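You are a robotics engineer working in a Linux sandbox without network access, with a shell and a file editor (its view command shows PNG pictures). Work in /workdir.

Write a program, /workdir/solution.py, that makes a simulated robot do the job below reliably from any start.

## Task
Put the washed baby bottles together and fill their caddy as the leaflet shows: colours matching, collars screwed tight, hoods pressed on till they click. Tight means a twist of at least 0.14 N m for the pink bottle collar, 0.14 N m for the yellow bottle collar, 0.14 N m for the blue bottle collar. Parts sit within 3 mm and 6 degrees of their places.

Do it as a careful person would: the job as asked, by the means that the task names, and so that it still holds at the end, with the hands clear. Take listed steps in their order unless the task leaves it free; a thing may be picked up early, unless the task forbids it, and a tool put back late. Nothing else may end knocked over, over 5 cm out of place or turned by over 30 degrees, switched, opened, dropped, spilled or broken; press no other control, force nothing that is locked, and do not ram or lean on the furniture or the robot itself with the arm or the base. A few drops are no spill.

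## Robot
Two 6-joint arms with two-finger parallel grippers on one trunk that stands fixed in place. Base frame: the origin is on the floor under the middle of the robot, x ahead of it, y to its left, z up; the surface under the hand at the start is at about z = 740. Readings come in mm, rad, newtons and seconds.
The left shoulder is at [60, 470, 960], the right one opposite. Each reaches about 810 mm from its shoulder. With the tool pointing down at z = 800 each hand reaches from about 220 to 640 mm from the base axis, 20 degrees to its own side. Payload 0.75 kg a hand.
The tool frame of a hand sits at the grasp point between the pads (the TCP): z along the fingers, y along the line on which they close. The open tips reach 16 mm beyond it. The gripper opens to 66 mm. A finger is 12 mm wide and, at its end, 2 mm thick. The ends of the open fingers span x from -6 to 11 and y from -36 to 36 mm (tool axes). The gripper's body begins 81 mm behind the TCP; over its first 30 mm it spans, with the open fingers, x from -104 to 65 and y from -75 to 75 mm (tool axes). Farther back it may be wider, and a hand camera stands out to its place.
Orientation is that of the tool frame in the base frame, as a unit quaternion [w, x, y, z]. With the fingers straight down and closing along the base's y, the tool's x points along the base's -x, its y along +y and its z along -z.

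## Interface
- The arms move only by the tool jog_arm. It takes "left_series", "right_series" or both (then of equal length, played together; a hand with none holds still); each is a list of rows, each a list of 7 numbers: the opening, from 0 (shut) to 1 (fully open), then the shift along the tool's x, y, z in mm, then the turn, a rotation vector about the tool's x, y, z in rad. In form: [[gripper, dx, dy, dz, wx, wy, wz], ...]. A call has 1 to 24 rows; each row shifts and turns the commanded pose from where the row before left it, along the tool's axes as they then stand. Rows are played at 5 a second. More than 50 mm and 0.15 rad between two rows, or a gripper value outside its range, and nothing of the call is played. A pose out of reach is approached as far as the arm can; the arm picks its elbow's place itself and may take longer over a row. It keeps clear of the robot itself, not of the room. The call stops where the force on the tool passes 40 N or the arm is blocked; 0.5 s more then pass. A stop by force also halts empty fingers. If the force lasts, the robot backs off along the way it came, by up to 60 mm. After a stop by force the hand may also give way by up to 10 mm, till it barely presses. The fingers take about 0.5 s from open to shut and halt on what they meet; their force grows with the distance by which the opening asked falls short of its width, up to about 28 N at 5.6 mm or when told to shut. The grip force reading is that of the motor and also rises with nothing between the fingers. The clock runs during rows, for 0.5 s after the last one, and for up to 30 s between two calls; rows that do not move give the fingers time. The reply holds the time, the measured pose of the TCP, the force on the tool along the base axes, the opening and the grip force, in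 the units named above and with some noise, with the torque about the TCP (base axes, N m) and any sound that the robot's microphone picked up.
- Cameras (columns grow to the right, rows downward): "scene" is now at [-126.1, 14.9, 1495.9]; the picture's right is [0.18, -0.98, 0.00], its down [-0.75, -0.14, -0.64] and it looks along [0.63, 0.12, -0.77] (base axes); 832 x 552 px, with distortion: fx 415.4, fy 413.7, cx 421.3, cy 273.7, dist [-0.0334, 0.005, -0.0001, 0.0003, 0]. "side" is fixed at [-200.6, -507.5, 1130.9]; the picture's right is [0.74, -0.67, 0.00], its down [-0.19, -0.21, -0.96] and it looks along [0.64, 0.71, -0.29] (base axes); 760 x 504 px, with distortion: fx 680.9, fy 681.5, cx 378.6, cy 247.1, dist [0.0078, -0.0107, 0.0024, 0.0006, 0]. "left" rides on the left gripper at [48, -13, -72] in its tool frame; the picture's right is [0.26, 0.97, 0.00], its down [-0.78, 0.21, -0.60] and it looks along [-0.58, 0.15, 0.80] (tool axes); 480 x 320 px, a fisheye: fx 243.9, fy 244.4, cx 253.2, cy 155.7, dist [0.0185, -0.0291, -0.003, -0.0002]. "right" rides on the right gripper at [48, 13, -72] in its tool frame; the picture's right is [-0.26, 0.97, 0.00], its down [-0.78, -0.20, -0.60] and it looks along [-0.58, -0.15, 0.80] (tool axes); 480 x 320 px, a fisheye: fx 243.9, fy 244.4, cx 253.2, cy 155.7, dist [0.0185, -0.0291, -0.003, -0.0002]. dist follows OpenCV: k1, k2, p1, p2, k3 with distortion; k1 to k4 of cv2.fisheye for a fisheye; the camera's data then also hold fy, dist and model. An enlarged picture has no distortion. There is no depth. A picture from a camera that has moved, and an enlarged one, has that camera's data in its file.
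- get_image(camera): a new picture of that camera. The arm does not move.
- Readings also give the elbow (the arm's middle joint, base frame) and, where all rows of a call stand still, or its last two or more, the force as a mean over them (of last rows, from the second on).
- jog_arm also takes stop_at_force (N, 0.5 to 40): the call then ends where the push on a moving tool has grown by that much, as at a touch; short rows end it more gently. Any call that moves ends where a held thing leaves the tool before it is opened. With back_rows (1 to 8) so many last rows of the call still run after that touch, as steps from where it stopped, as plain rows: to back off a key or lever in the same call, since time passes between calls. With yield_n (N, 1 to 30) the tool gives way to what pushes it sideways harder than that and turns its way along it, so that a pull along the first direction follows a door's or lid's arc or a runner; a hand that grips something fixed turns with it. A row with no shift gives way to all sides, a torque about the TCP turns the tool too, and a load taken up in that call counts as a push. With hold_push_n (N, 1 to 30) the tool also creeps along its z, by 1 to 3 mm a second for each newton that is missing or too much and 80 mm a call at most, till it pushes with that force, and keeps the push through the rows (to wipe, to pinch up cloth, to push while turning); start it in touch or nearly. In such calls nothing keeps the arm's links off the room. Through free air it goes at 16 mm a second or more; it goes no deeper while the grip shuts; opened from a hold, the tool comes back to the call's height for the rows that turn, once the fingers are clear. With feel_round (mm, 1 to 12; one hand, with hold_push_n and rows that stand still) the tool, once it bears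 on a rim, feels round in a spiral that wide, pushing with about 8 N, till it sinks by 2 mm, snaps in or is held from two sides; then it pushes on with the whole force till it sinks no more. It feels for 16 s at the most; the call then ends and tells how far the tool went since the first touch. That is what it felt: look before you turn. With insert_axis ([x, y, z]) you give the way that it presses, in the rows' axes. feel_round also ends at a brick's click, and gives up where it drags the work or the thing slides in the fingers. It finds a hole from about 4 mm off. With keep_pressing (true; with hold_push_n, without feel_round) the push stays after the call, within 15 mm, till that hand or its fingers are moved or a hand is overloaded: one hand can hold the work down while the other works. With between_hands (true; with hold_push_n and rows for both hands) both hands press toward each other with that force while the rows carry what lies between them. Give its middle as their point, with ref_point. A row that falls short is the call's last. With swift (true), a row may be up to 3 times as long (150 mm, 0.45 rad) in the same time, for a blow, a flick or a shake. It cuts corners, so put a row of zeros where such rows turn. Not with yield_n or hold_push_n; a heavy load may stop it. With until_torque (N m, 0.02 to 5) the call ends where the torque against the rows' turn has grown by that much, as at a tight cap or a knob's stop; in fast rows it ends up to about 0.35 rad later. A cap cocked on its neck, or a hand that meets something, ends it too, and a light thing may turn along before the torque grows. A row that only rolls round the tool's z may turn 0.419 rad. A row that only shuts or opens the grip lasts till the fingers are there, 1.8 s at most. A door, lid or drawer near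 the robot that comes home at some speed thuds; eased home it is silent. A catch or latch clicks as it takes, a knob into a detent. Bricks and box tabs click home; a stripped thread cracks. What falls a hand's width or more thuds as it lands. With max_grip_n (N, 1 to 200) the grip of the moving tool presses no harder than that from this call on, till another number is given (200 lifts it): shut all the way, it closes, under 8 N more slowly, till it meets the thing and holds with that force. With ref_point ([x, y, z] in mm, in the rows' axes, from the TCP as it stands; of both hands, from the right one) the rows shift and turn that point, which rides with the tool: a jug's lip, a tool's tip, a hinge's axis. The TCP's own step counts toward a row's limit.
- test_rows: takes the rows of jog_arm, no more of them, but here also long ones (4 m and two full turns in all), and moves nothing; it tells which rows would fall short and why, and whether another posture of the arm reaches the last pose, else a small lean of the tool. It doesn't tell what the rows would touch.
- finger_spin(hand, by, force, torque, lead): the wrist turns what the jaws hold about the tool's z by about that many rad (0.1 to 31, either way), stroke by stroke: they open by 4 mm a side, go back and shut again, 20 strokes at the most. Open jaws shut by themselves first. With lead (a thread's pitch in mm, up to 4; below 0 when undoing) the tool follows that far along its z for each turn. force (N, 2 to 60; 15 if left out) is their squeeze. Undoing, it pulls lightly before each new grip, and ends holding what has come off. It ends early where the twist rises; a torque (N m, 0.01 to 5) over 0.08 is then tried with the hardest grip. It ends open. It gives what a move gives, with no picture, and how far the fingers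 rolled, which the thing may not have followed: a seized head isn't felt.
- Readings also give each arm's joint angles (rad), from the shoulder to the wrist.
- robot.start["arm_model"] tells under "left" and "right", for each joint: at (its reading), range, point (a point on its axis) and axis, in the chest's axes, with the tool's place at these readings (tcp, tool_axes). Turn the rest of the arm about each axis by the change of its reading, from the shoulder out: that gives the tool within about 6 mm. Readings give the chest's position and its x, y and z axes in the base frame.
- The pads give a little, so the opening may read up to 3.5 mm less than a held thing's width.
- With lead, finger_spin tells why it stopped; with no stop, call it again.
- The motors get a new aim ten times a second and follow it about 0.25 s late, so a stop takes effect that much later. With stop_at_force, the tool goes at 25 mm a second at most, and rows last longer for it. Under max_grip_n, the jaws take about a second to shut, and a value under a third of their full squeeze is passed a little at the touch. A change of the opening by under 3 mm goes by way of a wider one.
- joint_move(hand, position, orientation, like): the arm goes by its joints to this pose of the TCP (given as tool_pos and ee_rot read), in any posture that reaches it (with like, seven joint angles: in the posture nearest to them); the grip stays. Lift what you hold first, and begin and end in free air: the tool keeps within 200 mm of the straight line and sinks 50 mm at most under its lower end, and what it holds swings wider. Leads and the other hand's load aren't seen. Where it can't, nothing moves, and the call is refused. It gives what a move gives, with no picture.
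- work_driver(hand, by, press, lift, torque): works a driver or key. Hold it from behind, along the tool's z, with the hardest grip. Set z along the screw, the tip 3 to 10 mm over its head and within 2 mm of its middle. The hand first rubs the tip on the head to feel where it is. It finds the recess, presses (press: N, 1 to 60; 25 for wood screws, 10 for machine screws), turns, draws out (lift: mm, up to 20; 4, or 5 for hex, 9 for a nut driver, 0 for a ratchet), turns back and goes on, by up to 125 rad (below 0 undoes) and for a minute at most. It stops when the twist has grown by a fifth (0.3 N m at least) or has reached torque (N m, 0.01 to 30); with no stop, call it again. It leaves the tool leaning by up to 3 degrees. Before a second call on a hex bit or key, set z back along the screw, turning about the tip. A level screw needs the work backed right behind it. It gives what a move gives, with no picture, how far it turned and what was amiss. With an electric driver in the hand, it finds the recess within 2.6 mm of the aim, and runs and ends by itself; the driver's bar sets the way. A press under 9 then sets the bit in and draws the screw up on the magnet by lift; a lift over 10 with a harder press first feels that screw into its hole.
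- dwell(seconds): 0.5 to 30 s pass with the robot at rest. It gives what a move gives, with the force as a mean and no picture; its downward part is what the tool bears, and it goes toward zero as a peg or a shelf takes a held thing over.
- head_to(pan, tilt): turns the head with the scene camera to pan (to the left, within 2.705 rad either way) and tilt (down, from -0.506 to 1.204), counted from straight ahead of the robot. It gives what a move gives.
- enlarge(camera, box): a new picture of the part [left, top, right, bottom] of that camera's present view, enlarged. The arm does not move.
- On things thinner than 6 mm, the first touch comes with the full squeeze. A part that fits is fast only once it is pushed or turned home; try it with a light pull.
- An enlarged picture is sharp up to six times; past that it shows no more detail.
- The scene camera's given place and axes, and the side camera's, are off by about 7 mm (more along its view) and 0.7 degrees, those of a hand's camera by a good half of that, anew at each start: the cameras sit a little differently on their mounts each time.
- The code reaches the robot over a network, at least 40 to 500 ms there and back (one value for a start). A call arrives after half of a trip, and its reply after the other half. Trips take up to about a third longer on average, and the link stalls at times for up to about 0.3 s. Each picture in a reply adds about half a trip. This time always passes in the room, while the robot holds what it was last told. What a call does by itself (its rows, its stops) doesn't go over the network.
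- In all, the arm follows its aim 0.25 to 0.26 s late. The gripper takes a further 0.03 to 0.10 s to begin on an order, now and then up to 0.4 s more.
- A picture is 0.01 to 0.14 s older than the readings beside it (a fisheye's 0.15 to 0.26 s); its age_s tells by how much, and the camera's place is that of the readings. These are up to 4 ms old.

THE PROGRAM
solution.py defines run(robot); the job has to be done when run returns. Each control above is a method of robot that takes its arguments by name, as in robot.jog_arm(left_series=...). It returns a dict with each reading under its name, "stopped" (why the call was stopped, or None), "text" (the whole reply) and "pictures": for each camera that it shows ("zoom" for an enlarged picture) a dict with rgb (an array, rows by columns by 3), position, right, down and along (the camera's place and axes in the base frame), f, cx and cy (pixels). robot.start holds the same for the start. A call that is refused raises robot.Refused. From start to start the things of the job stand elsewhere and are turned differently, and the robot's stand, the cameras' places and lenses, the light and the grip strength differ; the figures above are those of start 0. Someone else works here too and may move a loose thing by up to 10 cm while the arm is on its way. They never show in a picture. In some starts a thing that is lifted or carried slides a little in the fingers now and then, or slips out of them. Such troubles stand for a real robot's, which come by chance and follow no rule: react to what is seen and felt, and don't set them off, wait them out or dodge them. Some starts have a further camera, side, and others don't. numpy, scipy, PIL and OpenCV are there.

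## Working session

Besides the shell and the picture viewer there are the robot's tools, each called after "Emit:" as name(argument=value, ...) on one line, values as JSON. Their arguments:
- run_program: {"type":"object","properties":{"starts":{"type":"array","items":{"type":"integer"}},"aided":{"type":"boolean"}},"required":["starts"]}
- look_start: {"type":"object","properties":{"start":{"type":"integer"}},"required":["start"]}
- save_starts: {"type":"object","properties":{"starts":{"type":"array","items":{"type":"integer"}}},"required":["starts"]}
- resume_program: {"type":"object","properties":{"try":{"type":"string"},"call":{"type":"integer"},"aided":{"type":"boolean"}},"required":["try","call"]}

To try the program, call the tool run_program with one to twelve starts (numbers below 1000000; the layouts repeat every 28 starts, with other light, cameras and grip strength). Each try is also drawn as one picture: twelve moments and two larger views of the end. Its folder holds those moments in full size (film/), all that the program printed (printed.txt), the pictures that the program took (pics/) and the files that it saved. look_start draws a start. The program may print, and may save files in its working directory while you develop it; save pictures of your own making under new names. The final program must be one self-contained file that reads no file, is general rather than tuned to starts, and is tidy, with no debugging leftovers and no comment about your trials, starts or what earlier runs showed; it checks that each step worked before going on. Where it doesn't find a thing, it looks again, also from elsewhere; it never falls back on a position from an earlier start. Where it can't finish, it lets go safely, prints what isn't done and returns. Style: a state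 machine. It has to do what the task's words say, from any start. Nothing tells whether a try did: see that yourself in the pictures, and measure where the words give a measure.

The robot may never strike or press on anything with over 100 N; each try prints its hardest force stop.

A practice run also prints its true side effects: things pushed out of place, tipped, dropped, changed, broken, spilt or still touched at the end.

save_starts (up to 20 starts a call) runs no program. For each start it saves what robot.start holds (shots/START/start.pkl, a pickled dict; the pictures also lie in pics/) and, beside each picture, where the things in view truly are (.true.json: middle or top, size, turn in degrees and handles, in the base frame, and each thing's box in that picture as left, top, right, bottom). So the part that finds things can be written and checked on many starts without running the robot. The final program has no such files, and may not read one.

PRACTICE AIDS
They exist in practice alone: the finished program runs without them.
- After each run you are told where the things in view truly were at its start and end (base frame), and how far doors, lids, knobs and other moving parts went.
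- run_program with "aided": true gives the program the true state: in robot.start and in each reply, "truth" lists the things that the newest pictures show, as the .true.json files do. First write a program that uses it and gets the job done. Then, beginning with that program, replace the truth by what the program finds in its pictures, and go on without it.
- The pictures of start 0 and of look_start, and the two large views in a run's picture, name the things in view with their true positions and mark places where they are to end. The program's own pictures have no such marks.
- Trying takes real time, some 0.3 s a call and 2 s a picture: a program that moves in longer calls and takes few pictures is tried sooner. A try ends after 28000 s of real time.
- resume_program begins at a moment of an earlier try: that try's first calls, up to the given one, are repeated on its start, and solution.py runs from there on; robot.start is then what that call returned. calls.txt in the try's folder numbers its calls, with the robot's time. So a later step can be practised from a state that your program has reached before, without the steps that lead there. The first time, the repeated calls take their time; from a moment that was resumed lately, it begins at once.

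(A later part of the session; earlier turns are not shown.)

Emit:
run_program(starts=[43,46,47,35,29,32,33,36,39,41,45,51], aided=true)

```text
start 43: the program ran to its end; ended at 1314 s after 678 calls; force stops 0; side effects: none; picture: runs/020_start43/film.png
truly, at the start (base frame, mm): pink baby bottle middle [508.0, 472.0, 800.0], turned 78.0 degrees; bottle teat middle [386.0, 255.0, 760.0], turned 114.0 degrees; yellow baby bottle middle [591.0, 455.0, 800.0], turned 148.0 degrees; bottle teat middle [406.0, 172.0, 760.0], turned 104.0 degrees; blue baby bottle middle [425.0, 490.0, 800.0], turned -142.0 degrees; bottle teat middle [330.0, 143.0, 760.0], turned 110.0 degrees; teat brush middle [578.0, 394.0, 805.0], turned 78.0 degrees; pink bottle collar middle [610.0, 43.0, 751.0], turned 76.0 degrees; pink bottle hood middle [454.0, -42.0, 762.0], turned 52.0 degrees; yellow bottle collar middle [363.0, 46.0, 751.0], turned 73.0 degrees; yellow bottle hood middle [550.0, -80.0, 762.0], turned 69.0 degrees; blue bottle collar middle [380.0, -59.0, 751.0], turned 89.0 degrees; blue bottle hood middle [417.0, -177.0, 762.0], turned 78.0 degrees; bottle drying board middle [504.0, 453.0, 765.0], turned -102.0 degrees; baby bottle caddy middle [495.0, 175.0, 760.0], turned -90.0 degrees; juicer lid middle [350.0, -355.0, 782.0], turned 90.0 degrees
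truly, at the end (base frame, mm): pink baby bottle middle [495.0, 281.0, 801.0], turned 67.0 degrees; bottle teat middle [495.0, 195.0, 870.0], turned 100.0 degrees; yellow baby bottle middle [494.0, 195.0, 801.0], turned -29.0 degrees; bottle teat middle [495.0, 111.0, 870.0], turned 137.0 degrees; blue baby bottle middle [495.0, 111.0, 801.0], turned -136.0 degrees; bottle teat middle [494.0, 281.0, 870.0], turned 121.0 degrees; teat brush middle [495.0, 51.0, 806.0], turned 122.0 degrees; pink bottle collar middle [495.0, 281.0, 854.0], turned -165.0 degrees; pink bottle hood middle [495.0, 281.0, 880.0], turned 93.0 degrees; yellow bottle collar middle [494.0, 195.0, 854.0], turned 130.0 degrees; yellow bottle hood middle [494.0, 195.0, 880.0], turned 117.0 degrees; blue bottle collar middle [495.0, 111.0, 854.0], turned 147.0 degrees; blue bottle hood middle [495.0, 111.0, 880.0], turned 120.0 degrees; juicer lid middle [350.0, -355.0, 782.0], turned 90.0 degrees; juicer motor middle [470.0, -525.0, 802.0], turned -90.0 degrees; juicer auger middle [400.0, -655.0, 773.0], turned 107.0 degrees

start 46: the program ran to its end; ended at 1261 s after 659 calls; force stops 0; side effects: none; picture: runs/020_start46/film.png
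truly, at the start (base frame, mm): pink baby bottle middle [407.0, 496.0, 800.0], turned 68.0 degrees; bottle teat middle [387.0, 299.0, 760.0], turned 120.0 degrees; yellow baby bottle middle [486.0, 464.0, 800.0], turned 138.0 degrees; bottle teat middle [387.0, 231.0, 760.0], turned 97.0 degrees; blue baby bottle middle [328.0, 527.0, 800.0], turned -152.0 degrees; bottle teat middle [362.0, 164.0, 760.0], turned 120.0 degrees; teat brush middle [463.0, 407.0, 805.0], turned 68.0 degrees; pink bottle collar middle [531.0, -36.0, 751.0], turned 101.0 degrees; pink bottle hood middle [464.0, -145.0, 762.0], turned 63.0 degrees; yellow bottle collar middle [292.0, -31.0, 751.0], turned 112.0 degrees; yellow bottle hood middle [636.0, -12.0, 762.0], turned 90.0 degrees; blue bottle collar middle [390.0, 16.0, 751.0], turned 55.0 degrees; blue bottle hood middle [316.0, -111.0, 762.0], turned 75.0 degrees; bottle drying board middle [400.0, 477.0, 765.0], turned -112.0 degrees; baby bottle caddy middle [495.0, 175.0, 760.0], turned -90.0 degrees; juicer lid middle [350.0, -355.0, 782.0], turned 90.0 degrees
truly, at the end (base frame, mm): pink baby bottle middle [494.0, 281.0, 801.0], turned 77.0 degrees; bottle teat middle [495.0, 195.0, 870.0], turned 101.0 degrees; yellow baby bottle middle [495.0, 196.0, 801.0], turned -6.0 degrees; bottle teat middle [494.0, 111.0, 870.0], turned 38.0 degrees; blue baby bottle middle [494.0, 111.0, 801.0], turned -129.0 degrees; bottle teat middle [495.0, 281.0, 870.0], turned 127.0 degrees; teat brush middle [495.0, 49.0, 806.0], turned 103.0 degrees; pink bottle collar middle [494.0, 281.0, 854.0], turned -141.0 degrees; pink bottle hood middle [494.0, 281.0, 880.0], turned 112.0 degrees; yellow bottle collar middle [495.0, 196.0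, 854.0], turned -151.0 degrees; yellow bottle hood middle [495.0, 196.0, 880.0], turned 114.0 degrees; blue bottle collar middle [494.0, 111.0, 854.0], turned 94.0 degrees; blue bottle hood middle [494.0, 111.0, 880.0], turned 106.0 degrees; juicer lid middle [350.0, -355.0, 782.0], turned 90.0 degrees; bottle drying board middle [400.0, 477.0, 765.0], turned -112.0 degrees; juicer motor middle [470.0, -525.0, 802.0], turned -90.0 degrees

start 47: the program ran to its end; ended at 1222 s after 700 calls; force stops 0; side effects: none; picture: runs/020_start47/film.png
truly, at the start (base frame, mm): pink baby bottle middle [507.0, 431.0, 800.0], turned 92.0 degrees; bottle teat middle [314.0, 277.0, 760.0], turned 81.0 degrees; yellow baby bottle middle [592.0, 435.0, 800.0], turned 162.0 degrees; bottle teat middle [412.0, 282.0, 760.0], turned 71.0 degrees; blue baby bottle middle [422.0, 428.0, 800.0], turned -128.0 degrees; bottle teat middle [304.0, 190.0, 760.0], turned 116.0 degrees; teat brush middle [594.0, 373.0, 805.0], turned 92.0 degrees; pink bottle collar middle [645.0, -41.0, 751.0], turned 53.0 degrees; pink bottle hood middle [528.0, -61.0, 762.0], turned 83.0 degrees; yellow bottle collar middle [332.0, -5.0, 751.0], turned 80.0 degrees; yellow bottle hood middle [623.0, -156.0, 762.0], turned 66.0 degrees; blue bottle collar middle [434.0, -37.0, 751.0], turned 98.0 degrees; blue bottle hood middle [298.0, -74.0, 762.0], turned 99.0 degrees; bottle drying board middle [507.0, 411.0, 765.0], turned -88.0 degrees; baby bottle caddy middle [495.0, 175.0, 760.0], turned -90.0 degrees; juicer lid middle [350.0, -355.0, 782.0], turned 90.0 degrees
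truly, at the end (base frame, mm): pink baby bottle middle [495.0, 280.0, 801.0], turned 10.0 degrees; bottle teat middle [496.0, 195.0, 870.0], turned 31.0 degrees; yellow baby bottle middle [495.0, 195.0, 801.0], turned -107.0 degrees; bottle teat middle [496.0, 110.0, 870.0], turned -28.0 degrees; blue baby bottle middle [496.0, 110.0, 801.0], turned 155.0 degrees; bottle teat middle [495.0, 280.0, 870.0], turned 93.0 degrees; teat brush middle [497.0, 48.0, 806.0], turned 138.0 degrees; pink bottle collar middle [495.0, 280.0, 854.0], turned 148.0 degrees; pink bottle hood middle [495.0, 280.0, 880.0], turned 127.0 degrees; yellow bottle collar middle [495.0, 195.0, 854.0], turned 152.0 degrees; yellow bottle hood middle [495.0, 195.0, 880.0], turned 113.0 degrees; blue bottle collar middle [496.0, 110.0, 854.0], turned 106.0 degrees; blue bottle hood middle [496.0, 110.0, 880.0], turned 126.0 degrees; juicer lid middle [350.0, -355.0, 782.0], turned 90.0 degrees; juicer motor middle [470.0, -525.0, 802.0], turned -90.0 degrees; juicer auger middle [400.0, -655.0, 773.0], turned 107.0 degrees

start 35: the program ran to its end; ended at 1183 s after 731 calls; force stops 0; side effects: none; picture: runs/020_start35/film.png
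truly, at the start (base frame, mm): pink baby bottle middle [507.0, 463.0, 800.0], turned 86.0 degrees; bottle teat middle [418.0, 264.0, 760.0], turned 91.0 degrees; yellow baby bottle middle [592.0, 456.0, 800.0], turned 156.0 degrees; bottle teat middle [395.0, 184.0, 760.0], turned 120.0 degrees; blue baby bottle middle [422.0, 469.0, 800.0], turned -134.0 degrees; bottle teat middle [393.0, 40.0, 760.0], turned 69.0 degrees; teat brush middle [587.0, 394.0, 805.0], turned 86.0 degrees; pink bottle collar middle [525.0, -59.0, 751.0], turned 76.0 degrees; pink bottle hood middle [480.0, -153.0, 762.0], turned 82.0 degrees; yellow bottle collar middle [326.0, 25.0, 751.0], turned 86.0 degrees; yellow bottle hood middle [652.0, -90.0, 762.0], turned 71.0 degrees; blue bottle collar middle [394.0, -55.0, 751.0], turned 107.0 degrees; blue bottle hood middle [411.0, -193.0, 762.0], turned 98.0 degrees; baby bottle caddy middle [495.0, 175.0, 760.0], turned -90.0 degrees; bottle drying board middle [506.0, 443.0, 765.0], turned -94.0 degrees; juicer lid middle [350.0, -355.0, 782.0], turned 90.0 degrees
truly, at the end (base frame, mm): pink baby bottle middle [494.0, 279.0, 801.0], turned 20.0 degrees; bottle teat middle [495.0, 110.0, 870.0], turned 36.0 degrees; yellow baby bottle middle [494.0, 195.0, 801.0], turned -15.0 degrees; bottle teat middle [493.0, 194.0, 870.0], turned -178.0 degrees; blue baby bottle middle [495.0, 110.0, 801.0], turned -122.0 degrees; bottle teat middle [493.0, 279.0, 870.0], turned 46.0 degrees; teat brush middle [497.0, 49.0, 806.0], turned 129.0 degrees; pink bottle collar middle [494.0, 279.0, 854.0], turned 152.0 degrees; pink bottle hood middle [494.0, 279.0, 880.0], turned 135.0 degrees; yellow bottle collar middle [494.0, 195.0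, 854.0], turned 170.0 degrees; yellow bottle hood middle [494.0, 195.0, 880.0], turned 111.0 degrees; blue bottle collar middle [495.0, 110.0, 854.0], turned -178.0 degrees; blue bottle hood middle [495.0, 110.0, 880.0], turned 139.0 degrees; juicer lid middle [350.0, -355.0, 782.0], turned 90.0 degrees; juicer motor middle [470.0, -525.0, 802.0], turned -90.0 degrees; juicer auger middle [400.0, -655.0, 773.0], turned 107.0 degrees

start 29: the program ran to its end; ended at 1368 s after 990 calls; force stops 0; side effects: bb bottle blue on the floor; picture: runs/020_start29/film.png
truly, at the start (base frame, mm): pink baby bottle middle [427.0, 462.0, 800.0], turned 80.0 degrees; bottle teat middle [293.0, 217.0, 760.0], turned 87.0 degrees; yellow baby bottle middle [510.0, 446.0, 800.0], turned 150.0 degrees; bottle teat middle [353.0, 223.0, 760.0], turned 88.0 degrees; blue baby bottle middle [343.0, 477.0, 800.0], turned -140.0 degrees; bottle teat middle [412.0, 213.0, 760.0], turned 101.0 degrees; teat brush middle [499.0, 385.0, 805.0], turned 80.0 degrees; pink bottle collar middle [512.0, -51.0, 751.0], turned 90.0 degrees; pink bottle hood middle [335.0, -62.0, 762.0], turned 81.0 degrees; yellow bottle collar middle [312.0, 21.0, 751.0], turned 108.0 degrees; yellow bottle hood middle [587.0, -67.0, 762.0], turned 57.0 degrees; blue bottle collar middle [409.0, -61.0, 751.0], turned 76.0 degrees; blue bottle hood middle [475.0, -182.0, 762.0], turned 72.0 degrees; bottle drying board middle [423.0, 442.0, 765.0], turned -100.0 degrees; baby bottle caddy middle [495.0, 175.0, 760.0], turned -90.0 degrees; juicer lid middle [350.0, -355.0, 782.0], turned 90.0 degrees
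truly, at the end (base frame, mm): pink baby bottle middle [494.0, 281.0, 801.0], turned 51.0 degrees; bottle teat middle [494.0, 281.0, 870.0], turned 74.0 degrees; yellow baby bottle middle [494.0, 195.0, 801.0], turned 15.0 degrees; bottle teat middle [493.0, 195.0, 870.0], turned 85.0 degrees; blue baby bottle middle [-94.0, 608.0, 26.0], turned 85.0 degrees; bottle teat middle [359.0, 141.0, 760.0], turned 90.0 degrees; teat brush middle [496.0, 49.0, 806.0], turned 67.0 degrees; pink bottle collar middle [494.0, 281.0, 854.0], turned -159.0 degrees; pink bottle hood middle [304.0, -5.0, 762.0], turned 42.0 degrees; yellow bottle collar middle [494.0, 195.0, 854.0], turned -142.0 degrees; yellow bottle hood middle [494.0, 195.0, 880.0], turned 94.0 degrees; blue bottle collar middle [409.0, -61.0, 751.0], turned 76.0 degrees; blue bottle hood middle [475.0, -182.0, 762.0], turned 72.0 degrees; juicer lid middle [350.0, -355.0, 782.0], turned 90.0 degrees; bottle drying board middle [423.0, 442.0, 765.0], turned -100.0 degrees; juicer motor middle [470.0, -525.0, 802.0], turned -90.0 degrees

start 32: the program ran to its end; ended at 1529 s after 798 calls; force stops 0; side effects: none; picture: runs/020_start32/film.png
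truly, at the start (base frame, mm): pink baby bottle middle [472.0, 526.0, 800.0], turned 79.0 degrees; bottle teat middle [438.0, 371.0, 760.0], turned 111.0 degrees; yellow baby bottle middle [555.0, 511.0, 800.0], turned 149.0 degrees; bottle teat middle [391.0, 225.0, 760.0], turned 124.0 degrees; blue baby bottle middle [388.0, 542.0, 800.0], turned -141.0 degrees; bottle teat middle [367.0, 158.0, 760.0], turned 78.0 degrees; teat brush middle [544.0, 450.0, 805.0], turned 79.0 degrees; pink bottle collar middle [531.0, -54.0, 751.0], turned 89.0 degrees; pink bottle hood middle [439.0, -70.0, 762.0], turned 95.0 degrees; yellow bottle collar middle [286.0, -47.0, 751.0], turned 94.0 degrees; yellow bottle hood middle [598.0, -173.0, 762.0], turned 80.0 degrees; blue bottle collar middle [400.0, 32.0, 751.0], turned 60.0 degrees; blue bottle hood middle [417.0, -178.0, 762.0], turned 91.0 degrees; bottle drying board middle [468.0, 507.0, 765.0], turned -101.0 degrees; baby bottle caddy middle [495.0, 175.0, 760.0], turned -90.0 degrees; juicer lid middle [350.0, -355.0, 782.0], turned 90.0 degrees
truly, at the end (base frame, mm): pink baby bottle middle [495.0, 280.0, 801.0], turned 56.0 degrees; bottle teat middle [494.0, 195.0, 870.0], turned 71.0 degrees; yellow baby bottle middle [494.0, 194.0, 801.0], turned 0.0 degrees; bottle teat middle [495.0, 280.0, 870.0], turned 124.0 degrees; blue baby bottle middle [495.0, 110.0, 801.0], turned -96.0 degrees; bottle teat middle [495.0, 110.0, 870.0], turned 45.0 degrees; teat brush middle [496.0, 49.0, 806.0], turned 45.0 degrees; pink bottle collar middle [495.0, 280.0, 854.0], turned -159.0 degrees; pink bottle hood middle [495.0, 280.0, 880.0], turned 135.0 degrees; yellow bottle collar middle [494.0, 194.0,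 854.0], turned -162.0 degrees; yellow bottle hood middle [494.0, 194.0, 880.0], turned 127.0 degrees; blue bottle collar middle [495.0, 110.0, 854.0], turned 139.0 degrees; blue bottle hood middle [495.0, 110.0, 880.0], turned 132.0 degrees; juicer lid middle [350.0, -355.0, 782.0], turned 90.0 degrees; juicer motor middle [470.0, -525.0, 802.0], turned -90.0 degrees; bottle drying board middle [468.0, 506.0, 765.0], turned -101.0 degrees

start 33: the program ran to its end; ended at 1148 s after 692 calls; force stops 0; side effects: none; picture: runs/020_start33/film.png
truly, at the start (base frame, mm): pink baby bottle middle [488.0, 463.0, 800.0], turned 94.0 degrees; bottle teat middle [360.0, 287.0, 760.0], turned 92.0 degrees; yellow baby bottle middle [573.0, 468.0, 800.0], turned 164.0 degrees; bottle teat middle [409.0, 210.0, 760.0], turned 86.0 degrees; blue baby bottle middle [403.0, 457.0, 800.0], turned -126.0 degrees; bottle teat middle [347.0, 90.0, 760.0], turned 102.0 degrees; teat brush middle [577.0, 406.0, 805.0], turned 94.0 degrees; pink bottle collar middle [545.0, -71.0, 751.0], turned 90.0 degrees; pink bottle hood middle [460.0, -122.0, 762.0], turned 113.0 degrees; yellow bottle collar middle [297.0, 15.0, 751.0], turned 85.0 degrees; yellow bottle hood middle [450.0, -22.0, 762.0], turned 84.0 degrees; blue bottle collar middle [379.0, 5.0, 751.0], turned 83.0 degrees; blue bottle hood middle [294.0, -127.0, 762.0], turned 61.0 degrees; baby bottle caddy middle [495.0, 175.0, 760.0], turned -90.0 degrees; bottle drying board middle [489.0, 443.0, 765.0], turned -86.0 degrees; juicer lid middle [350.0, -355.0, 782.0], turned 90.0 degrees
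truly, at the end (base frame, mm): pink baby bottle middle [493.0, 281.0, 801.0], turned -1.0 degrees; bottle teat middle [492.0, 196.0, 870.0], turned 70.0 degrees; yellow baby bottle middle [493.0, 196.0, 801.0], turned -66.0 degrees; bottle teat middle [492.0, 112.0, 870.0], turned 1.0 degrees; blue baby bottle middle [493.0, 111.0, 801.0], turned 173.0 degrees; bottle teat middle [493.0, 280.0, 870.0], turned 67.0 degrees; teat brush middle [493.0, 50.0, 806.0], turned 118.0 degrees; pink bottle collar middle [493.0, 281.0, 854.0], turned 171.0 degrees; pink bottle hood middle [493.0, 281.0, 880.0], turned 161.0 degrees; yellow bottle collar middle [493.0, 196.0, 854.0], turned -170.0 degrees; yellow bottle hood middle [493.0, 196.0, 880.0], turned 116.0 degrees; blue bottle collar middle [493.0, 111.0, 854.0], turned 85.0 degrees; blue bottle hood middle [493.0, 111.0, 880.0], turned 93.0 degrees; juicer lid middle [350.0, -355.0, 782.0], turned 90.0 degrees; juicer motor middle [470.0, -525.0, 802.0], turned -90.0 degrees; bottle drying board middle [488.0, 443.0, 765.0], turned -86.0 degrees

start 36: the program ran to its end; ended at 1234 s after 805 calls; force stops 0; side effects: none; picture: runs/020_start36/film.png
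truly, at the start (base frame, mm): pink baby bottle middle [506.0, 477.0, 800.0], turned 64.0 degrees; bottle teat middle [314.0, 289.0, 760.0], turned 71.0 degrees; yellow baby bottle middle [582.0, 439.0, 800.0], turned 134.0 degrees; bottle teat middle [324.0, 206.0, 760.0], turned 99.0 degrees; blue baby bottle middle [429.0, 514.0, 800.0], turned -156.0 degrees; bottle teat middle [408.0, 137.0, 760.0], turned 84.0 degrees; teat brush middle [555.0, 384.0, 805.0], turned 64.0 degrees; pink bottle collar middle [581.0, 10.0, 751.0], turned 108.0 degrees; pink bottle hood middle [436.0, -154.0, 762.0], turned 96.0 degrees; yellow bottle collar middle [348.0, -51.0, 751.0], turned 98.0 degrees; yellow bottle hood middle [562.0, -134.0, 762.0], turned 72.0 degrees; blue bottle collar middle [325.0, 42.0, 751.0], turned 103.0 degrees; blue bottle hood middle [363.0, -168.0, 762.0], turned 124.0 degrees; bottle drying board middle [497.0, 459.0, 765.0], turned -116.0 degrees; baby bottle caddy middle [495.0, 175.0, 760.0], turned -90.0 degrees; juicer lid middle [350.0, -355.0, 782.0], turned 90.0 degrees
truly, at the end (base frame, mm): pink baby bottle middle [495.0, 280.0, 801.0], turned 77.0 degrees; bottle teat middle [495.0, 280.0, 870.0], turned 72.0 degrees; yellow baby bottle middle [495.0, 195.0, 801.0], turned -3.0 degrees; bottle teat middle [495.0, 196.0, 870.0], turned 77.0 degrees; blue baby bottle middle [495.0, 110.0, 801.0], turned -136.0 degrees; bottle teat middle [495.0, 110.0, 870.0], turned 18.0 degrees; teat brush middle [494.0, 49.0, 806.0], turned 104.0 degrees; pink bottle collar middle [495.0, 280.0, 854.0], turned -132.0 degrees; pink bottle hood middle [495.0, 280.0, 880.0], turned 146.0 degrees; yellow bottle collar middle [495.0, 195.0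, 854.0], turned -176.0 degrees; yellow bottle hood middle [495.0, 195.0, 880.0], turned 115.0 degrees; blue bottle collar middle [495.0, 110.0, 854.0], turned 133.0 degrees; blue bottle hood middle [495.0, 110.0, 880.0], turned 157.0 degrees; juicer lid middle [350.0, -355.0, 782.0], turned 90.0 degrees; juicer motor middle [470.0, -525.0, 802.0], turned -90.0 degrees; bottle drying board middle [497.0, 458.0, 765.0], turned -116.0 degrees

start 39: the program ran to its end; ended at 1142 s after 554 calls; force stops 0; side effects: none; picture: runs/020_start39/film.png
truly, at the start (base frame, mm): pink baby bottle middle [453.0, 469.0, 800.0], turned 104.0 degrees; bottle teat middle [310.0, 278.0, 760.0], turned 79.0 degrees; yellow baby bottle middle [536.0, 490.0, 800.0], turned 174.0 degrees; bottle teat middle [347.0, 177.0, 760.0], turned 116.0 degrees; blue baby bottle middle [371.0, 449.0, 800.0], turned -116.0 degrees; bottle teat middle [318.0, 94.0, 760.0], turned 93.0 degrees; teat brush middle [551.0, 430.0, 805.0], turned 104.0 degrees; pink bottle collar middle [616.0, -27.0, 751.0], turned 58.0 degrees; pink bottle hood middle [379.0, -61.0, 762.0], turned 84.0 degrees; yellow bottle collar middle [320.0, 16.0, 751.0], turned 75.0 degrees; yellow bottle hood middle [536.0, -150.0, 762.0], turned 77.0 degrees; blue bottle collar middle [463.0, -48.0, 751.0], turned 91.0 degrees; blue bottle hood middle [355.0, -166.0, 762.0], turned 58.0 degrees; baby bottle caddy middle [495.0, 175.0, 760.0], turned -90.0 degrees; bottle drying board middle [458.0, 450.0, 765.0], turned -76.0 degrees; juicer lid middle [350.0, -355.0, 782.0], turned 90.0 degrees
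truly, at the end (base frame, mm): pink baby bottle middle [495.0, 280.0, 801.0], turned 10.0 degrees; bottle teat middle [495.0, 280.0, 870.0], turned 52.0 degrees; yellow baby bottle middle [494.0, 195.0, 801.0], turned -82.0 degrees; bottle teat middle [347.0, 177.0, 760.0], turned 116.0 degrees; blue baby bottle middle [144.0, -112.0, 71.0], turned 150.0 degrees; bottle teat middle [495.0, 195.0, 870.0], turned 86.0 degrees; teat brush middle [495.0, 50.0, 806.0], turned 75.0 degrees; pink bottle collar middle [495.0, 280.0, 854.0], turned 155.0 degrees; pink bottle hood middle [495.0, 280.0, 880.0], turned 151.0 degrees; yellow bottle collar middle [494.0, 195.0, 854.0], turned 166.0 degrees; yellow bottle hood middle [494.0, 195.0, 880.0], turned 135.0 degrees; blue bottle collar middle [463.0, -48.0, 751.0], turned 91.0 degrees; blue bottle hood middle [355.0, -166.0, 762.0], turned 58.0 degrees; juicer lid middle [350.0, -355.0, 782.0], turned 90.0 degrees; juicer motor middle [470.0, -525.0, 802.0], turned -90.0 degrees; bottle drying board middle [458.0, 450.0, 765.0], turned -76.0 degrees

start 41: the program ran to its end; ended at 1197 s after 622 calls; force stops 1, the hardest at 40 N; side effects: none; picture: runs/020_start41/film.png
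truly, at the start (base frame, mm): pink baby bottle middle [450.0, 474.0, 800.0], turned 79.0 degrees; bottle teat middle [311.0, 270.0, 760.0], turned 91.0 degrees; yellow baby bottle middle [533.0, 458.0, 800.0], turned 149.0 degrees; bottle teat middle [368.0, 200.0, 760.0], turned 64.0 degrees; blue baby bottle middle [366.0, 490.0, 800.0], turned -141.0 degrees; bottle teat middle [384.0, 71.0, 760.0], turned 78.0 degrees; teat brush middle [522.0, 397.0, 805.0], turned 79.0 degrees; pink bottle collar middle [594.0, -11.0, 751.0], turned 105.0 degrees; pink bottle hood middle [456.0, -172.0, 762.0], turned 102.0 degrees; yellow bottle collar middle [372.0, -23.0, 751.0], turned 106.0 degrees; yellow bottle hood middle [572.0, -166.0, 762.0], turned 119.0 degrees; blue bottle collar middle [482.0, -56.0, 751.0], turned 58.0 degrees; blue bottle hood middle [315.0, -166.0, 762.0], turned 101.0 degrees; bottle drying board middle [446.0, 454.0, 765.0], turned -101.0 degrees; baby bottle caddy middle [495.0, 175.0, 760.0], turned -90.0 degrees
truly, at the end (base frame, mm): pink baby bottle middle [496.0, 290.0, 801.0], turned 42.0 degrees; bottle teat middle [431.0, 221.0, 751.0], turned -1.0 degrees; yellow baby bottle middle [500.0, 205.0, 801.0], turned 31.0 degrees; bottle teat middle [495.0, 290.0, 870.0], turned 44.0 degrees; blue baby bottle middle [504.0, 122.0, 801.0], turned -71.0 degrees; bottle teat middle [500.0, 205.0, 870.0], turned 111.0 degrees; teat brush middle [506.0, 61.0, 806.0], turned 101.0 degrees; pink bottle collar middle [496.0, 290.0, 854.0], turned 166.0 degrees; pink bottle hood middle [496.0, 290.0, 880.0], turned 154.0 degrees; yellow bottle collar middle [444.0, 71.0, 755.0], turned 169.0 degrees; yellow bottle hood middle [572.0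, -166.0, 762.0], turned 119.0 degrees; blue bottle collar middle [482.0, -56.0, 751.0], turned 58.0 degrees; blue bottle hood middle [315.0, -166.0, 762.0], turned 101.0 degrees; juicer lid middle [350.0, -355.0, 782.0], turned 90.0 degrees; juicer motor middle [470.0, -525.0, 802.0], turned -90.0 degrees; bottle drying board middle [447.0, 454.0, 765.0], turned -101.0 degrees

start 45: the program ran to its end; ended at 1102 s after 620 calls; force stops 0; side effects: bb bottle blue on the floor; picture: runs/020_start45/film.png
truly, at the start (base frame, mm): pink baby bottle middle [435.0, 450.0, 800.0], turned 101.0 degrees; bottle teat middle [301.0, 224.0, 760.0], turned 77.0 degrees; yellow baby bottle middle [518.0, 466.0, 800.0], turned 171.0 degrees; bottle teat middle [374.0, 238.0, 760.0], turned 69.0 degrees; blue baby bottle middle [351.0, 433.0, 800.0], turned -119.0 degrees; bottle teat middle [383.0, 53.0, 760.0], turned 60.0 degrees; teat brush middle [530.0, 406.0, 805.0], turned 101.0 degrees; pink bottle collar middle [588.0, 23.0, 751.0], turned 104.0 degrees; pink bottle hood middle [448.0, -136.0, 762.0], turned 116.0 degrees; yellow bottle collar middle [337.0, -38.0, 751.0], turned 67.0 degrees; yellow bottle hood middle [572.0, -163.0, 762.0], turned 78.0 degrees; blue bottle collar middle [512.0, -57.0, 751.0], turned 107.0 degrees; blue bottle hood middle [369.0, -157.0, 762.0], turned 97.0 degrees; bottle drying board middle [439.0, 430.0, 765.0], turned -79.0 degrees; baby bottle caddy middle [495.0, 175.0, 760.0], turned -90.0 degrees; juicer lid middle [350.0, -355.0, 782.0], turned 90.0 degrees
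truly, at the end (base frame, mm): pink baby bottle middle [494.0, 280.0, 801.0], turned 11.0 degrees; bottle teat middle [494.0, 280.0, 870.0], turned 61.0 degrees; yellow baby bottle middle [494.0, 196.0, 801.0], turned -112.0 degrees; bottle teat middle [494.0, 196.0, 870.0], turned 32.0 degrees; blue baby bottle middle [553.0, 267.0, 26.0], turned 107.0 degrees; bottle teat middle [383.0, 53.0, 760.0], turned 60.0 degrees; teat brush middle [495.0, 50.0, 806.0], turned 65.0 degrees; pink bottle collar middle [494.0, 280.0, 854.0], turned -164.0 degrees; pink bottle hood middle [494.0, 280.0, 880.0], turned 170.0 degrees; yellow bottle collar middle [494.0, 196.0, 854.0], turned 129.0 degrees; yellow bottle hood middle [494.0, 196.0, 880.0], turned 132.0 degrees; blue bottle collar middle [512.0, -57.0, 751.0], turned 107.0 degrees; blue bottle hood middle [369.0, -157.0, 762.0], turned 97.0 degrees; juicer lid middle [350.0, -355.0, 782.0], turned 90.0 degrees; bottle drying board middle [437.0, 430.0, 765.0], turned -79.0 degrees; juicer motor middle [470.0, -525.0, 802.0], turned -90.0 degrees

start 51: the program ran to its end; ended at 1472 s after 783 calls; force stops 0; side effects: none; picture: runs/020_start51/film.png
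truly, at the start (base frame, mm): pink baby bottle middle [442.0, 481.0, 800.0], turned 100.0 degrees; bottle teat middle [383.0, 273.0, 760.0], turned 95.0 degrees; yellow baby bottle middle [525.0, 495.0, 800.0], turned 170.0 degrees; bottle teat middle [361.0, 184.0, 760.0], turned 123.0 degrees; blue baby bottle middle [358.0, 466.0, 800.0], turned -120.0 degrees; bottle teat middle [404.0, 111.0, 760.0], turned 87.0 degrees; teat brush middle [536.0, 434.0, 805.0], turned 100.0 degrees; pink bottle collar middle [566.0, -24.0, 751.0], turned 123.0 degrees; pink bottle hood middle [397.0, -38.0, 762.0], turned 101.0 degrees; yellow bottle collar middle [303.0, 44.0, 751.0], turned 78.0 degrees; yellow bottle hood middle [680.0, -83.0, 762.0], turned 117.0 degrees; blue bottle collar middle [478.0, -23.0, 751.0], turned 100.0 degrees; blue bottle hood middle [356.0, -123.0, 762.0], turned 74.0 degrees; bottle drying board middle [445.0, 461.0, 765.0], turned -80.0 degrees; baby bottle caddy middle [495.0, 175.0, 760.0], turned -90.0 degrees; juicer lid middle [350.0, -355.0, 782.0], turned 90.0 degrees
truly, at the end (base frame, mm): pink baby bottle middle [493.0, 280.0, 801.0], turned 12.0 degrees; bottle teat middle [492.0, 195.0, 870.0], turned -39.0 degrees; yellow baby bottle middle [493.0, 195.0, 801.0], turned -109.0 degrees; bottle teat middle [493.0, 280.0, 870.0], turned 97.0 degrees; blue baby bottle middle [493.0, 110.0, 801.0], turned -168.0 degrees; bottle teat middle [493.0, 110.0, 870.0], turned 23.0 degrees; teat brush middle [614.0, 131.0, 747.0], turned 152.0 degrees; pink bottle collar middle [493.0, 280.0, 854.0], turned -145.0 degrees; pink bottle hood middle [493.0, 280.0, 880.0], turned 112.0 degrees; yellow bottle collar middle [493.0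, 195.0, 854.0], turned 135.0 degrees; yellow bottle hood middle [493.0, 195.0, 880.0], turned 178.0 degrees; blue bottle collar middle [493.0, 110.0, 854.0], turned 164.0 degrees; blue bottle hood middle [493.0, 110.0, 880.0], turned -88.0 degrees; juicer lid middle [350.0, -355.0, 782.0], turned 90.0 degrees; bottle drying board middle [444.0, 461.0, 765.0], turned -80.0 degrees; juicer motor middle [470.0, -525.0, 802.0], turned -90.0 degrees
```

```bash
cd /workdir; for s in 43 46 47 35 32 33 36; do echo "--- $s"; grep -n -E '^[A-Z_]+:|Traceback|Error|refit|DROP|^The |found .*|astray|^Not|^All|in the way' runs/020_start$s/log.txt | awk -F: '$1>40' | cut -c1-130; done
```

```text
--- 43
48:     in the way pink collar
116:     refit blue bottle 0.52 None
396:     refit yellow bottle 0.54 0.57
1354:All is done.
--- 46
48:     in the way
1124:     refit pink hood 0.57 0.72
1312:All is done.
--- 47
48:     in the way teat
63:     refit teat 0.0 None
64:PICK: the teat is not where it was
86:     found teat [378. 192. 760.] [0. 0. 1.] 1.0
149:     refit blue bottle 0.5 None
194:     refit blue bottle 0.6 0.58
261:     refit pink bottle 0.54 None
274:     refit pink bottle 0.56 0.59
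307:     refit pink bottle 0.58 0.58
1405:All is done.
--- 35
48:     in the way teat
66:     refit teat 0.0 None
67:PICK: the teat is not where it was
90:     found teat [404. 344. 760.] [0. 0. 1.] 0.98
432:     refit yellow bottle 0.5 0.56
1461:All is done.
--- 32
48:     in the way
63:     refit blue bottle 0.56 None
74:DROP ('PICK', 'bottle', 0, 1.0) blue bottle [383. 542. 859.]
77:PICK: the left arm was stopped: the held thing left the tool
82:The blue bottle has slipped out of the hand.
103:     found blue bottle [383. 542. 801.] [ 0. -0. -1.] 0.85
273:     refit yellow bottle 0.52 0.62
336:     refit blue bottle 0.47 None
340:     refit blue bottle 0.6 None
345:     refit blue bottle 0.71 0.71
351:     refit blue bottle 0.66 0.65
389:     refit blue bottle 0.57 0.56
486:DROP ('PICK', 'teat', 0, 1.0) teat [361. 159. 816.]
489:PICK: the left arm was stopped: the held thing left the tool
494:The teat has slipped out of the hand.
516:     found teat [363. 156. 760.] [0. 0. 1.] 0.95
570:     astray teat 54 0 0
586:     found teat [306. 224. 760.] [0. 0. 1.] 1.0
660:     refit teat 0.97 0.98
664:     refit teat 0.9 0.94
669:     refit teat 0.88 0.96
672:PICK: the teat has shifted
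690:     refit teat 1.0 1.0
694:     refit teat 0.92 0.91
699:     refit teat 0.92 0.92
949:DROP ('FERRY', 'collar', 0, 0.6) pink collar [443.   2. 806.]
952:FERRY: the right arm was stopped: the held thing left the tool
957:The pink collar has slipped out of the hand.
979:     found pink collar [454.  -8. 751.] [0. 0. 1.] 0.93
994:     refit pink collar 0.93 0.93
998:     refit pink collar 0.93 0.93
1003:     refit pink collar 0.89 0.89
1473:DROP ('PLACE', 'brush', 0, 0.5) brush [ 627.  272. 1060.]
1476:PLACE: the left arm was stopped: the held thing left the tool
1481:The brush has slipped out of the hand.
1502:     found brush [497. 376. 747.] [0.48 0.88 0.  ] 0.98
1517:     refit brush 0.99 1.0
1521:     refit brush 0.94 0.98
1526:     refit brush 0.88 0.92
1554:     refit brush 0.92 0.9
1569:     refit brush 0.89 0.87
1573:     refit brush 0.81 0.83
1578:     refit brush 0.84 0.8
1637:All is done.
--- 33
48:     in the way
63:     refit blue bottle 0.57 None
108:     refit blue bottle 0.57 0.56
131:     refit blue bottle 0.52 0.85
134:HAND_BACK: the blue bottle has shifted
154:DROP ('PLACE', 'bottle', 1, 0.1) blue bottle [500. 114. 863.]
157:PLACE: the left arm was stopped: the held thing left the tool
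162:The blue bottle has slipped out of the hand.
237:     refit pink bottle 0.57 0.62
424:DROP ('PLACE', 'teat', 1, 0.1) teat [499. 283. 904.]
427:PLACE: the left arm was stopped: the held thing left the tool
432:The teat has slipped out of the hand.
643:DROP ('PLACE', 'collar', 1, 0.1) yellow collar [500. 198. 912.]
646:PLACE: the left arm was stopped: the held thing left the tool
651:The yellow collar has slipped out of the hand.
1050:DROP ('PLACE', 'hood', 1, 0.1) blue hood [497. 115. 918.]
1053:PLACE: the left arm was stopped: the held thing left the tool
1058:The blue hood has slipped out of the hand.
1390:All is done.
--- 36
48:     in the way
63:     refit blue bottle 0.58 None
143:DROP ('PLACE', 'bottle', 3, 0.1) blue bottle [496. 113. 835.]
146:PLACE: the left arm was stopped: the held thing left the tool
167:     refit blue bottle 0.42 0.9
170:PLACE: the blue bottle has shifted
187:PLACE: the left hand cannot reach [500. 108. 935.]
203:PLACE: the left hand cannot reach [500. 109. 935.]
219:PLACE: the left hand cannot reach [500. 109. 935.]
571:DROP ('PLACE', 'teat', 3, 0.1) teat [495. 281. 875.]
574:PLACE: the left arm was stopped: the held thing left the tool
768:DROP ('PLACE', 'collar', 3, 0.1) blue collar [495. 111. 870.]
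771:PLACE: the left arm was stopped: the held thing left the tool
792:     refit blue collar 0.29 0.72
795:PLACE: the blue collar has shifted
1199:DROP ('PLACE', 'hood', 3, 0.1) blue hood [495. 113. 900.]
1202:PLACE: the left arm was stopped: the held thing left the tool
1208:RECOVER: the left arm was stopped: stopped in row 4 (left hand): the held thing left the tool; the commanded pose is now the 
1213:The blue hood has slipped out of the hand.
1220:     astray brush 34 0 4
1235:RELEASE: the left hand cannot reach [ 496.  114. 1043.]
1270:     found brush [555. 385. 805.] [0. 0. 1.] 0.95
1530:DROP ('PLACE', 'brush', 3, 0.1) brush [495.  51. 850.]
1533:PLACE: the left arm was stopped: the held thing left the tool
1554:     refit brush 0.06 0.53
1557:PLACE: the brush has shifted
1577:     refit brush 0.59 1.0
1580:PLACE: the brush has shifted
1608:PLACE: the brush does not go onto the green tube
1668:All is done.
```

```bash
cd /workdir; for s in 29 39 41 45 51; do echo "--- $s"; grep -n -E '^[A-Z_]+:|Traceback|Error|DROP|^The |found .*|astray|^Not|^All|caddy \[' runs/020_start$s/log.txt | grep -v truth | awk -F: '$1>40' | cut -c1-130; done
```

```text
--- 29
129:DROP ('HAND_ACROSS', 'bottle', 0, 1.0) blue bottle [328.  61. 927.]
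132:HAND_ACROSS: the left arm was stopped: the held thing left the tool
137:The blue bottle has slipped out of the hand.
158:     found blue bottle [729. 214. 766.] [-0.05  1.    0.  ] 0.59
389:PICK: no hand can get at the blue bottle
403:PICK: no hand can get at the blue bottle
416:PICK: no hand can get at the blue bottle
429:PICK: no hand can get at the blue bottle
442:PICK: no hand can get at the blue bottle
455:PICK: no hand can get at the blue bottle
468:PICK: no hand can get at the blue bottle
481:PICK: no hand can get at the blue bottle
494:PICK: no hand can get at the blue bottle
930:DROP ('PLACE', 'hood', 0, 0.5) pink hood [443.  85. 940.]
933:PLACE: the left arm was stopped: the held thing left the tool
938:The pink hood has slipped out of the hand.
959:     found pink hood [325.   9. 762.] [-0.64  0.76 -0.03] 1.0
2098:Not done: blue bottle, teat, blue collar, pink hood, blue hood
--- 39
106:DROP ('TURN_OVER', 'bottle', 1, 0.5) blue bottle [323.  -1. 927.]
109:TURN_OVER: the right arm was stopped: the held thing left the tool
114:The blue bottle has slipped out of the hand.
137:     found blue bottle [743. 223. 766.] [-0.25  0.97  0.  ] 0.57
146:     astray blue bottle 30 2 7
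157:     found blue bottle [739. 153. 766.] [ 0.2  -0.98  0.  ] 0.5
384:PICK: no hand can get at the blue bottle
398:PICK: no hand can get at the blue bottle
411:PICK: no hand can get at the blue bottle
424:PICK: no hand can get at the blue bottle
437:PICK: no hand can get at the blue bottle
450:PICK: no hand can get at the blue bottle
463:PICK: no hand can get at the blue bottle
476:PICK: no hand can get at the blue bottle
489:PICK: no hand can get at the blue bottle
863:DROP ('FERRY', 'hood', 0, 0.5) pink hood [378. -48. 818.]
866:FERRY: the right arm was stopped: the held thing left the tool
871:The pink hood has slipped out of the hand.
893:     found pink hood [402. -35. 761.] [0. 0. 1.] 1.0
1174:Not done: blue bottle, teat, blue collar, blue hood
--- 41
416:DROP ('PLACE', 'teat', 0, 0.5) teat [403. 259. 881.]
419:PLACE: the left arm was stopped: the held thing left the tool
424:The teat has slipped out of the hand.
445:     found teat [433. 224. 751.] [ 0.55 -0.73 -0.41] 1.0
565:PICK: the left hand has no free way to [392. 280. 814.]
579:PICK: the left hand has no free way to [391. 280. 814.]
593:PICK: the left hand has no free way to [391. 280. 814.]
607:PICK: the left hand has no free way to [391. 280. 814.]
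621:PICK: the left hand has no free way to [391. 280. 814.]
635:PICK: the left hand has no free way to [391. 280. 814.]
649:PICK: the left hand has no free way to [391. 280. 814.]
663:PICK: the left hand has no free way to [391. 280. 814.]
677:PICK: the left hand has no free way to [391. 280. 814.]
711:DROP ('PLACE', 'collar', 0, 0.5) yellow collar [455.  74. 897.]
714:PLACE: the left arm was stopped: the held thing left the tool
719:The yellow collar has slipped out of the hand.
740:     found yellow collar [445.  71. 751.] [ 0.  0. -1.] 0.78
905:PICK: the yellow collar has shifted
927:PICK: the yellow collar has shifted
960:PICK: the right arm was stopped: stopped in row 1 (right hand): the force on the tool passed its limit at 40 N (the readings a
972:     caddy [499. 204. 748.]
997:PICK: the yellow collar has shifted
1023:PICK: the yellow collar has shifted
1044:PICK: the yellow collar has shifted
1086:PICK: the yellow collar has shifted
1108:PICK: the yellow collar has shifted
1139:PICK: the yellow collar has shifted
1273:DROP ('PICK', 'brush', 0, 1.0) brush [523. 400. 861.]
1276:PICK: the left arm was stopped: the held thing left the tool
1300:PLACE: the brush has shifted
1323:PLACE: the brush has shifted
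1376:Not done: teat, yellow collar, blue collar, yellow hood, blue hood
--- 45
86:     astray yellow bottle 75 0 5
122:     found yellow bottle [517. 472. 800.] [ 0. -0. -1.] 0.85
208:DROP ('PLACE', 'bottle', 0, 0.4) blue bottle [376.  70. 924.]
211:PLACE: the left arm was stopped: the held thing left the tool
216:The blue bottle has slipped out of the hand.
224:     astray pink collar 114 36 11
238:     found pink collar [381. 116. 751.] [0. 0. 1.] 0.88
239:     found blue bottle [753. 361. 792.] [0. 0. 1.] 0.57
269:PICK: the pink bottle has shifted
498:PICK: the blue bottle is not where it was
520:     found blue bottle [772. 367. 766.] [0.92 0.39 0.  ] 0.52
538:PICK: the blue bottle has shifted
557:PICK: the blue bottle is not where it was
580:     found blue bottle [753. 361. 792.] [0. 0. 1.] 0.59
596:PICK: the blue bottle is not where it was
618:     found blue bottle [739. 352. 766.] [-0.67 -0.74  0.  ] 0.56
629:PICK: no hand can get at the blue bottle
642:PICK: no hand can get at the blue bottle
655:PICK: no hand can get at the blue bottle
668:PICK: no hand can get at the blue bottle
681:PICK: no hand can get at the blue bottle
1001:DROP ('PICK', 'hood', 0, 1.0) pink hood [ 446. -136.  817.]
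1004:PICK: the right arm was stopped: the held thing left the tool
1009:The pink hood has slipped out of the hand.
1030:     found pink hood [ 439. -136.  761.] [0. 0. 1.] 0.98
1322:Not done: blue bottle, teat, blue collar, blue hood
--- 51
567:DROP ('PICK', 'collar', 0, 1.0) yellow collar [311.  44. 808.]
570:PICK: the left arm was stopped: the held thing left the tool
575:The yellow collar has slipped out of the hand.
597:     found yellow collar [309.  50. 751.] [0. 0. 1.] 0.93
1048:DROP ('PLACE', 'hood', 0, 0.6) blue hood [443.  37. 924.]
1051:PLACE: the left arm was stopped: the held thing left the tool
1056:The blue hood has slipped out of the hand.
1064:     astray pink hood 93 29 17
1078:     found blue hood [393.   0. 761.] [ 0.  0. -1.] 1.0
1079:     found pink hood [404. -42. 761.] [0. 0. 1.] 0.73
1456:DROP ('PLACE', 'brush', 0, 0.7) brush [ 533.  118. 1008.]
1459:PLACE: the left arm was stopped: the held thing left the tool
1464:The brush has slipped out of the hand.
1485:     found brush [641. 174. 747.] [0.46 0.89 0.  ] 0.93
1496:PICK: no hand can get at the brush
1509:PICK: no hand can get at the brush
1522:PICK: no hand can get at the brush
1535:PICK: no hand can get at the brush
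1548:PICK: no hand can get at the brush
1561:PICK: no hand can get at the brush
1574:PICK: no hand can get at the brush
1587:PICK: no hand can get at the brush
1600:PICK: no hand can get at the brush
1618:Not done: brush
```

```bash
cd /workdir; sed -n 959,1110p runs/020_start29/log.txt | grep -v -E 'look|CHECKP|miss|#' | cut -c1-170 | head -70
```

```text
     found pink hood [325.   9. 762.] [-0.64  0.76 -0.03] 1.0
     == CHOOSE pink hood
  truth table [324.0, 11.0, 762.0] tilt 92 vs 92 err [ 0.4 -2.5  0.2] rel [ 0.6 -0.6  0.4] m0.00  
  truth table [324.0, 11.0, 762.0] tilt 92 vs 92 err [ 0.4 -2.5  0.3] rel [ 0.5 -0.9  0.7] m1.00  
  truth table [324.0, 11.0, 762.0] tilt 92 vs 92 err [ 0.3 -2.5  0.4] rel [ 0.4 -1.1  0.9] m1.00  
     == PICK yellow hood
     plan right -1.4 [37. 25.] False
  truth table [587.0, -67.0, 762.0] tilt 0 vs 0 err [ 0.4 -1.3 -1.1] rel [-822.2  391.6 -740.9] m0.99  
  truth table [587.0, -67.0, 762.0] tilt 0 vs 0 err [ 0.5 -1.3 -1.1] rel [-822.   391.6 -740.9] m0.99  
  truth table [587.0, -67.0, 762.0] tilt 0 vs 0 err [ 1.3 -1.  -1.1] rel [-821.2  391.9 -740.9] m0.96  
  truth table [587.0, -67.0, 762.0] tilt 0 vs 0 err [ 1.3 -0.8 -1.1] rel [-821.2  392.2 -740.9] m0.96  
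  truth hand [587.0, -67.0, 818.0] tilt 1 vs 1 err [ 0.5 -0.4 -0.8] rel [nan nan nan] m0.94 (array([10.4, -0.1, 29.7]), array([-0.42,  0.  , -0.91])) 
     == CARRY yellow hood
     == FERRY yellow hood
  truth hand [587.0, -67.0, 818.0] tilt 1 vs 1 err [ 0.5 -0.4 -0.8] rel [ 0.6  1.4 -0.6] m0.00 (array([10.4, -0.1, 29.7]), array([-0.42,  0.  , -0.91])) 
  truth hand [587.0, -67.0, 818.0] tilt 1 vs 1 err [ 0.  -1.  -1.3] rel [ 0.1  0.8 -1.2] m1.00 (array([10.4, -0.1, 29.7]), array([-0.42,  0.  , -0.91])) 
  truth hand [587.0, -67.0, 818.0] tilt 1 vs 1 err [ 0.1 -1.  -1.3] rel [-0.1  0.5 -1.2] m1.00 (array([10.4, -0.1, 29.7]), array([-0.42,  0.  , -0.91])) 
     spot 3.7 [420.  20. 740.] [54. 25.  0.]
  truth hand [418.0, 21.0, 815.0] tilt 1 vs 0 err [ 0.3 -0.9 -1.1] rel [ 0.4  0.8 -1.4] m0.99 (array([10.5, -0.1, 29.6]), array([-0.42,  0.  , -0.91])) 
  truth hand [418.0, 21.0, 775.0] tilt 0 vs 0 err [ 0.9 -1.8 -1.3] rel [ 1.  -0.1 -1.5] m0.98 (array([10.5, -0. , 29.4]), array([-0.42,  0.  , -0.91])) 
  truth table [419.0, 22.0, 762.0] tilt 0 vs 0 err [-0.1 -1.9 -1. ] rel [ 0.  -0.1 -0.9] m0.96  
     == CHOOSE yellow hood
  truth table [419.0, 22.0, 762.0] tilt 0 vs 0 err [-0.1 -1.9 -1. ] rel [ 0.1 -0.1 -0.8] m0.00  
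  truth table [419.0, 22.0, 762.0] tilt 0 vs 0 err [-0.  -1.8 -1.1] rel [ 0.   0.1 -1. ] m1.00  
  truth table [419.0, 22.0, 762.0] tilt 0 vs 0 err [-0.  -1.7 -1.1] rel [-0.2 -0.1 -1. ] m1.00  
     == PICK yellow hood
     plan left 12.0 [-51.   0.] False
  truth table [419.0, 22.0, 762.0] tilt 0 vs 0 err [-0.  -1.7 -1.1] rel [-0.4 -0.5 -0.7] m0.97  
  truth table [419.0, 22.0, 762.0] tilt 0 vs 0 err [-0.1 -1.7 -1. ] rel [-0.5 -0.4 -0.7] m0.99  
  truth table [419.0, 22.0, 762.0] tilt 0 vs 0 err [-0.1 -1.8 -1. ] rel [ 0.1 -0.6 -0.4] m0.96  
  truth hand [419.0, 23.0, 820.0] tilt 1 vs 1 err [-0.1 -1.3 -1. ] rel [-0.9  1.2 -0.8] m0.85 (array([-1.2, -0. , 29.9]), array([ 0.  ,  0.01, -1.  ])) 
     == CARRY yellow hood
     == PLACE yellow hood
  truth hand [493.0, 195.0, 933.0] tilt 0 vs 0 err [ 0.5 -1.3 -2.2] rel [ 0.7  0.4 -1.8] m0.83 (array([-1.1, -0.1, 29.9]), array([ 0.  ,  0.02, -1.  ])) 
  truth hand [494.0, 195.0, 895.0] tilt 0 vs 0 err [-0.2 -1.  -1.9] rel [ 0.1  0.9 -2.1] m0.85 (array([-1.1, -0.2, 29.9]), array([-0.  ,  0.02, -1.  ])) 
     height 108.7 109.8
     == PRESS yellow hood
     == RELEASE yellow hood
     == CHECK yellow hood
  truth caddy [494.0, 195.0, 880.0] tilt 0 vs 0 err [-0.6 -1.5 -1. ] rel [-0.2  0.1 -0.6] m0.86  
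     sits [  0.   -0.  109.3] 0.5 0.93
     == CHOOSE yellow hood
  truth caddy [494.0, 195.0, 880.0] tilt 0 vs 0 err [-0.3 -1.7 -1. ] rel [-0.1  0.2 -0.9] m0.98  
  truth caddy [494.0, 195.0, 880.0] tilt 0 vs 0 err [-0.3 -1.7 -1. ] rel [-0.1  0.2 -0.7] m0.93  
  truth caddy [494.0, 195.0, 880.0] tilt 0 vs 0 err [-0.3 -1.7 -1. ] rel [-0.3 -0.1 -0.7] m0.95  
     == PICK pink hood
     plan right 0.0 [130. -10.] False
  truth table [324.0, 11.0, 762.0] tilt 92 vs 92 err [ 1.  -2.6 -0.2] rel [nan nan nan] m0.88  
     refit pink hood 0.88 0.88
  truth table [324.0, 11.0, 762.0] tilt 92 vs 92 err [ 1.  -2.7 -0.2] rel [nan nan nan] m0.95  
     refit pink hood 0.95 0.96
  truth table [324.0, 11.0, 762.0] tilt 92 vs 92 err [ 0.9 -2.8 -0.2] rel [nan nan nan] m0.82  
     refit pink hood 0.82 0.85
  truth hand [323.0, 10.0, 821.0] tilt 90 vs 90 err [ 0.2 -2.  -0.2] rel [nan nan nan] m0.82 (array([20.9, -0.1, 10.3]), array([-0.99, -0.01, -0.16])) 
     == CARRY pink hood
     == FERRY pink hood
  truth hand [323.0, 10.0, 821.0] tilt 90 vs 90 err [ 0.2 -2.  -0.2] rel [ 0.4 -0.3  0.3] m0.00 (array([20.9, -0.1, 10.3]), array([-0.99, -0.01, -0.16])) 
  truth hand [323.0, 10.0, 821.0] tilt 90 vs 90 err [ 0.4 -1.9 -0.1] rel [ 0.7 -0.1  0.4] m1.00 (array([20.9, -0.1, 10.2]), array([-0.99, -0.01, -0.16])) 
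  truth hand [323.0, 10.0, 821.0] tilt 90 vs 90 err [ 0.5 -1.8 -0. ] rel [ 0.8 -0.1  0.3] m1.00 (array([20.9, -0.1, 10.2]), array([-0.99, -0.01, -0.16])) 
     spot 1.4 [300. -20. 740.] [ 82. -11.  92.]
```

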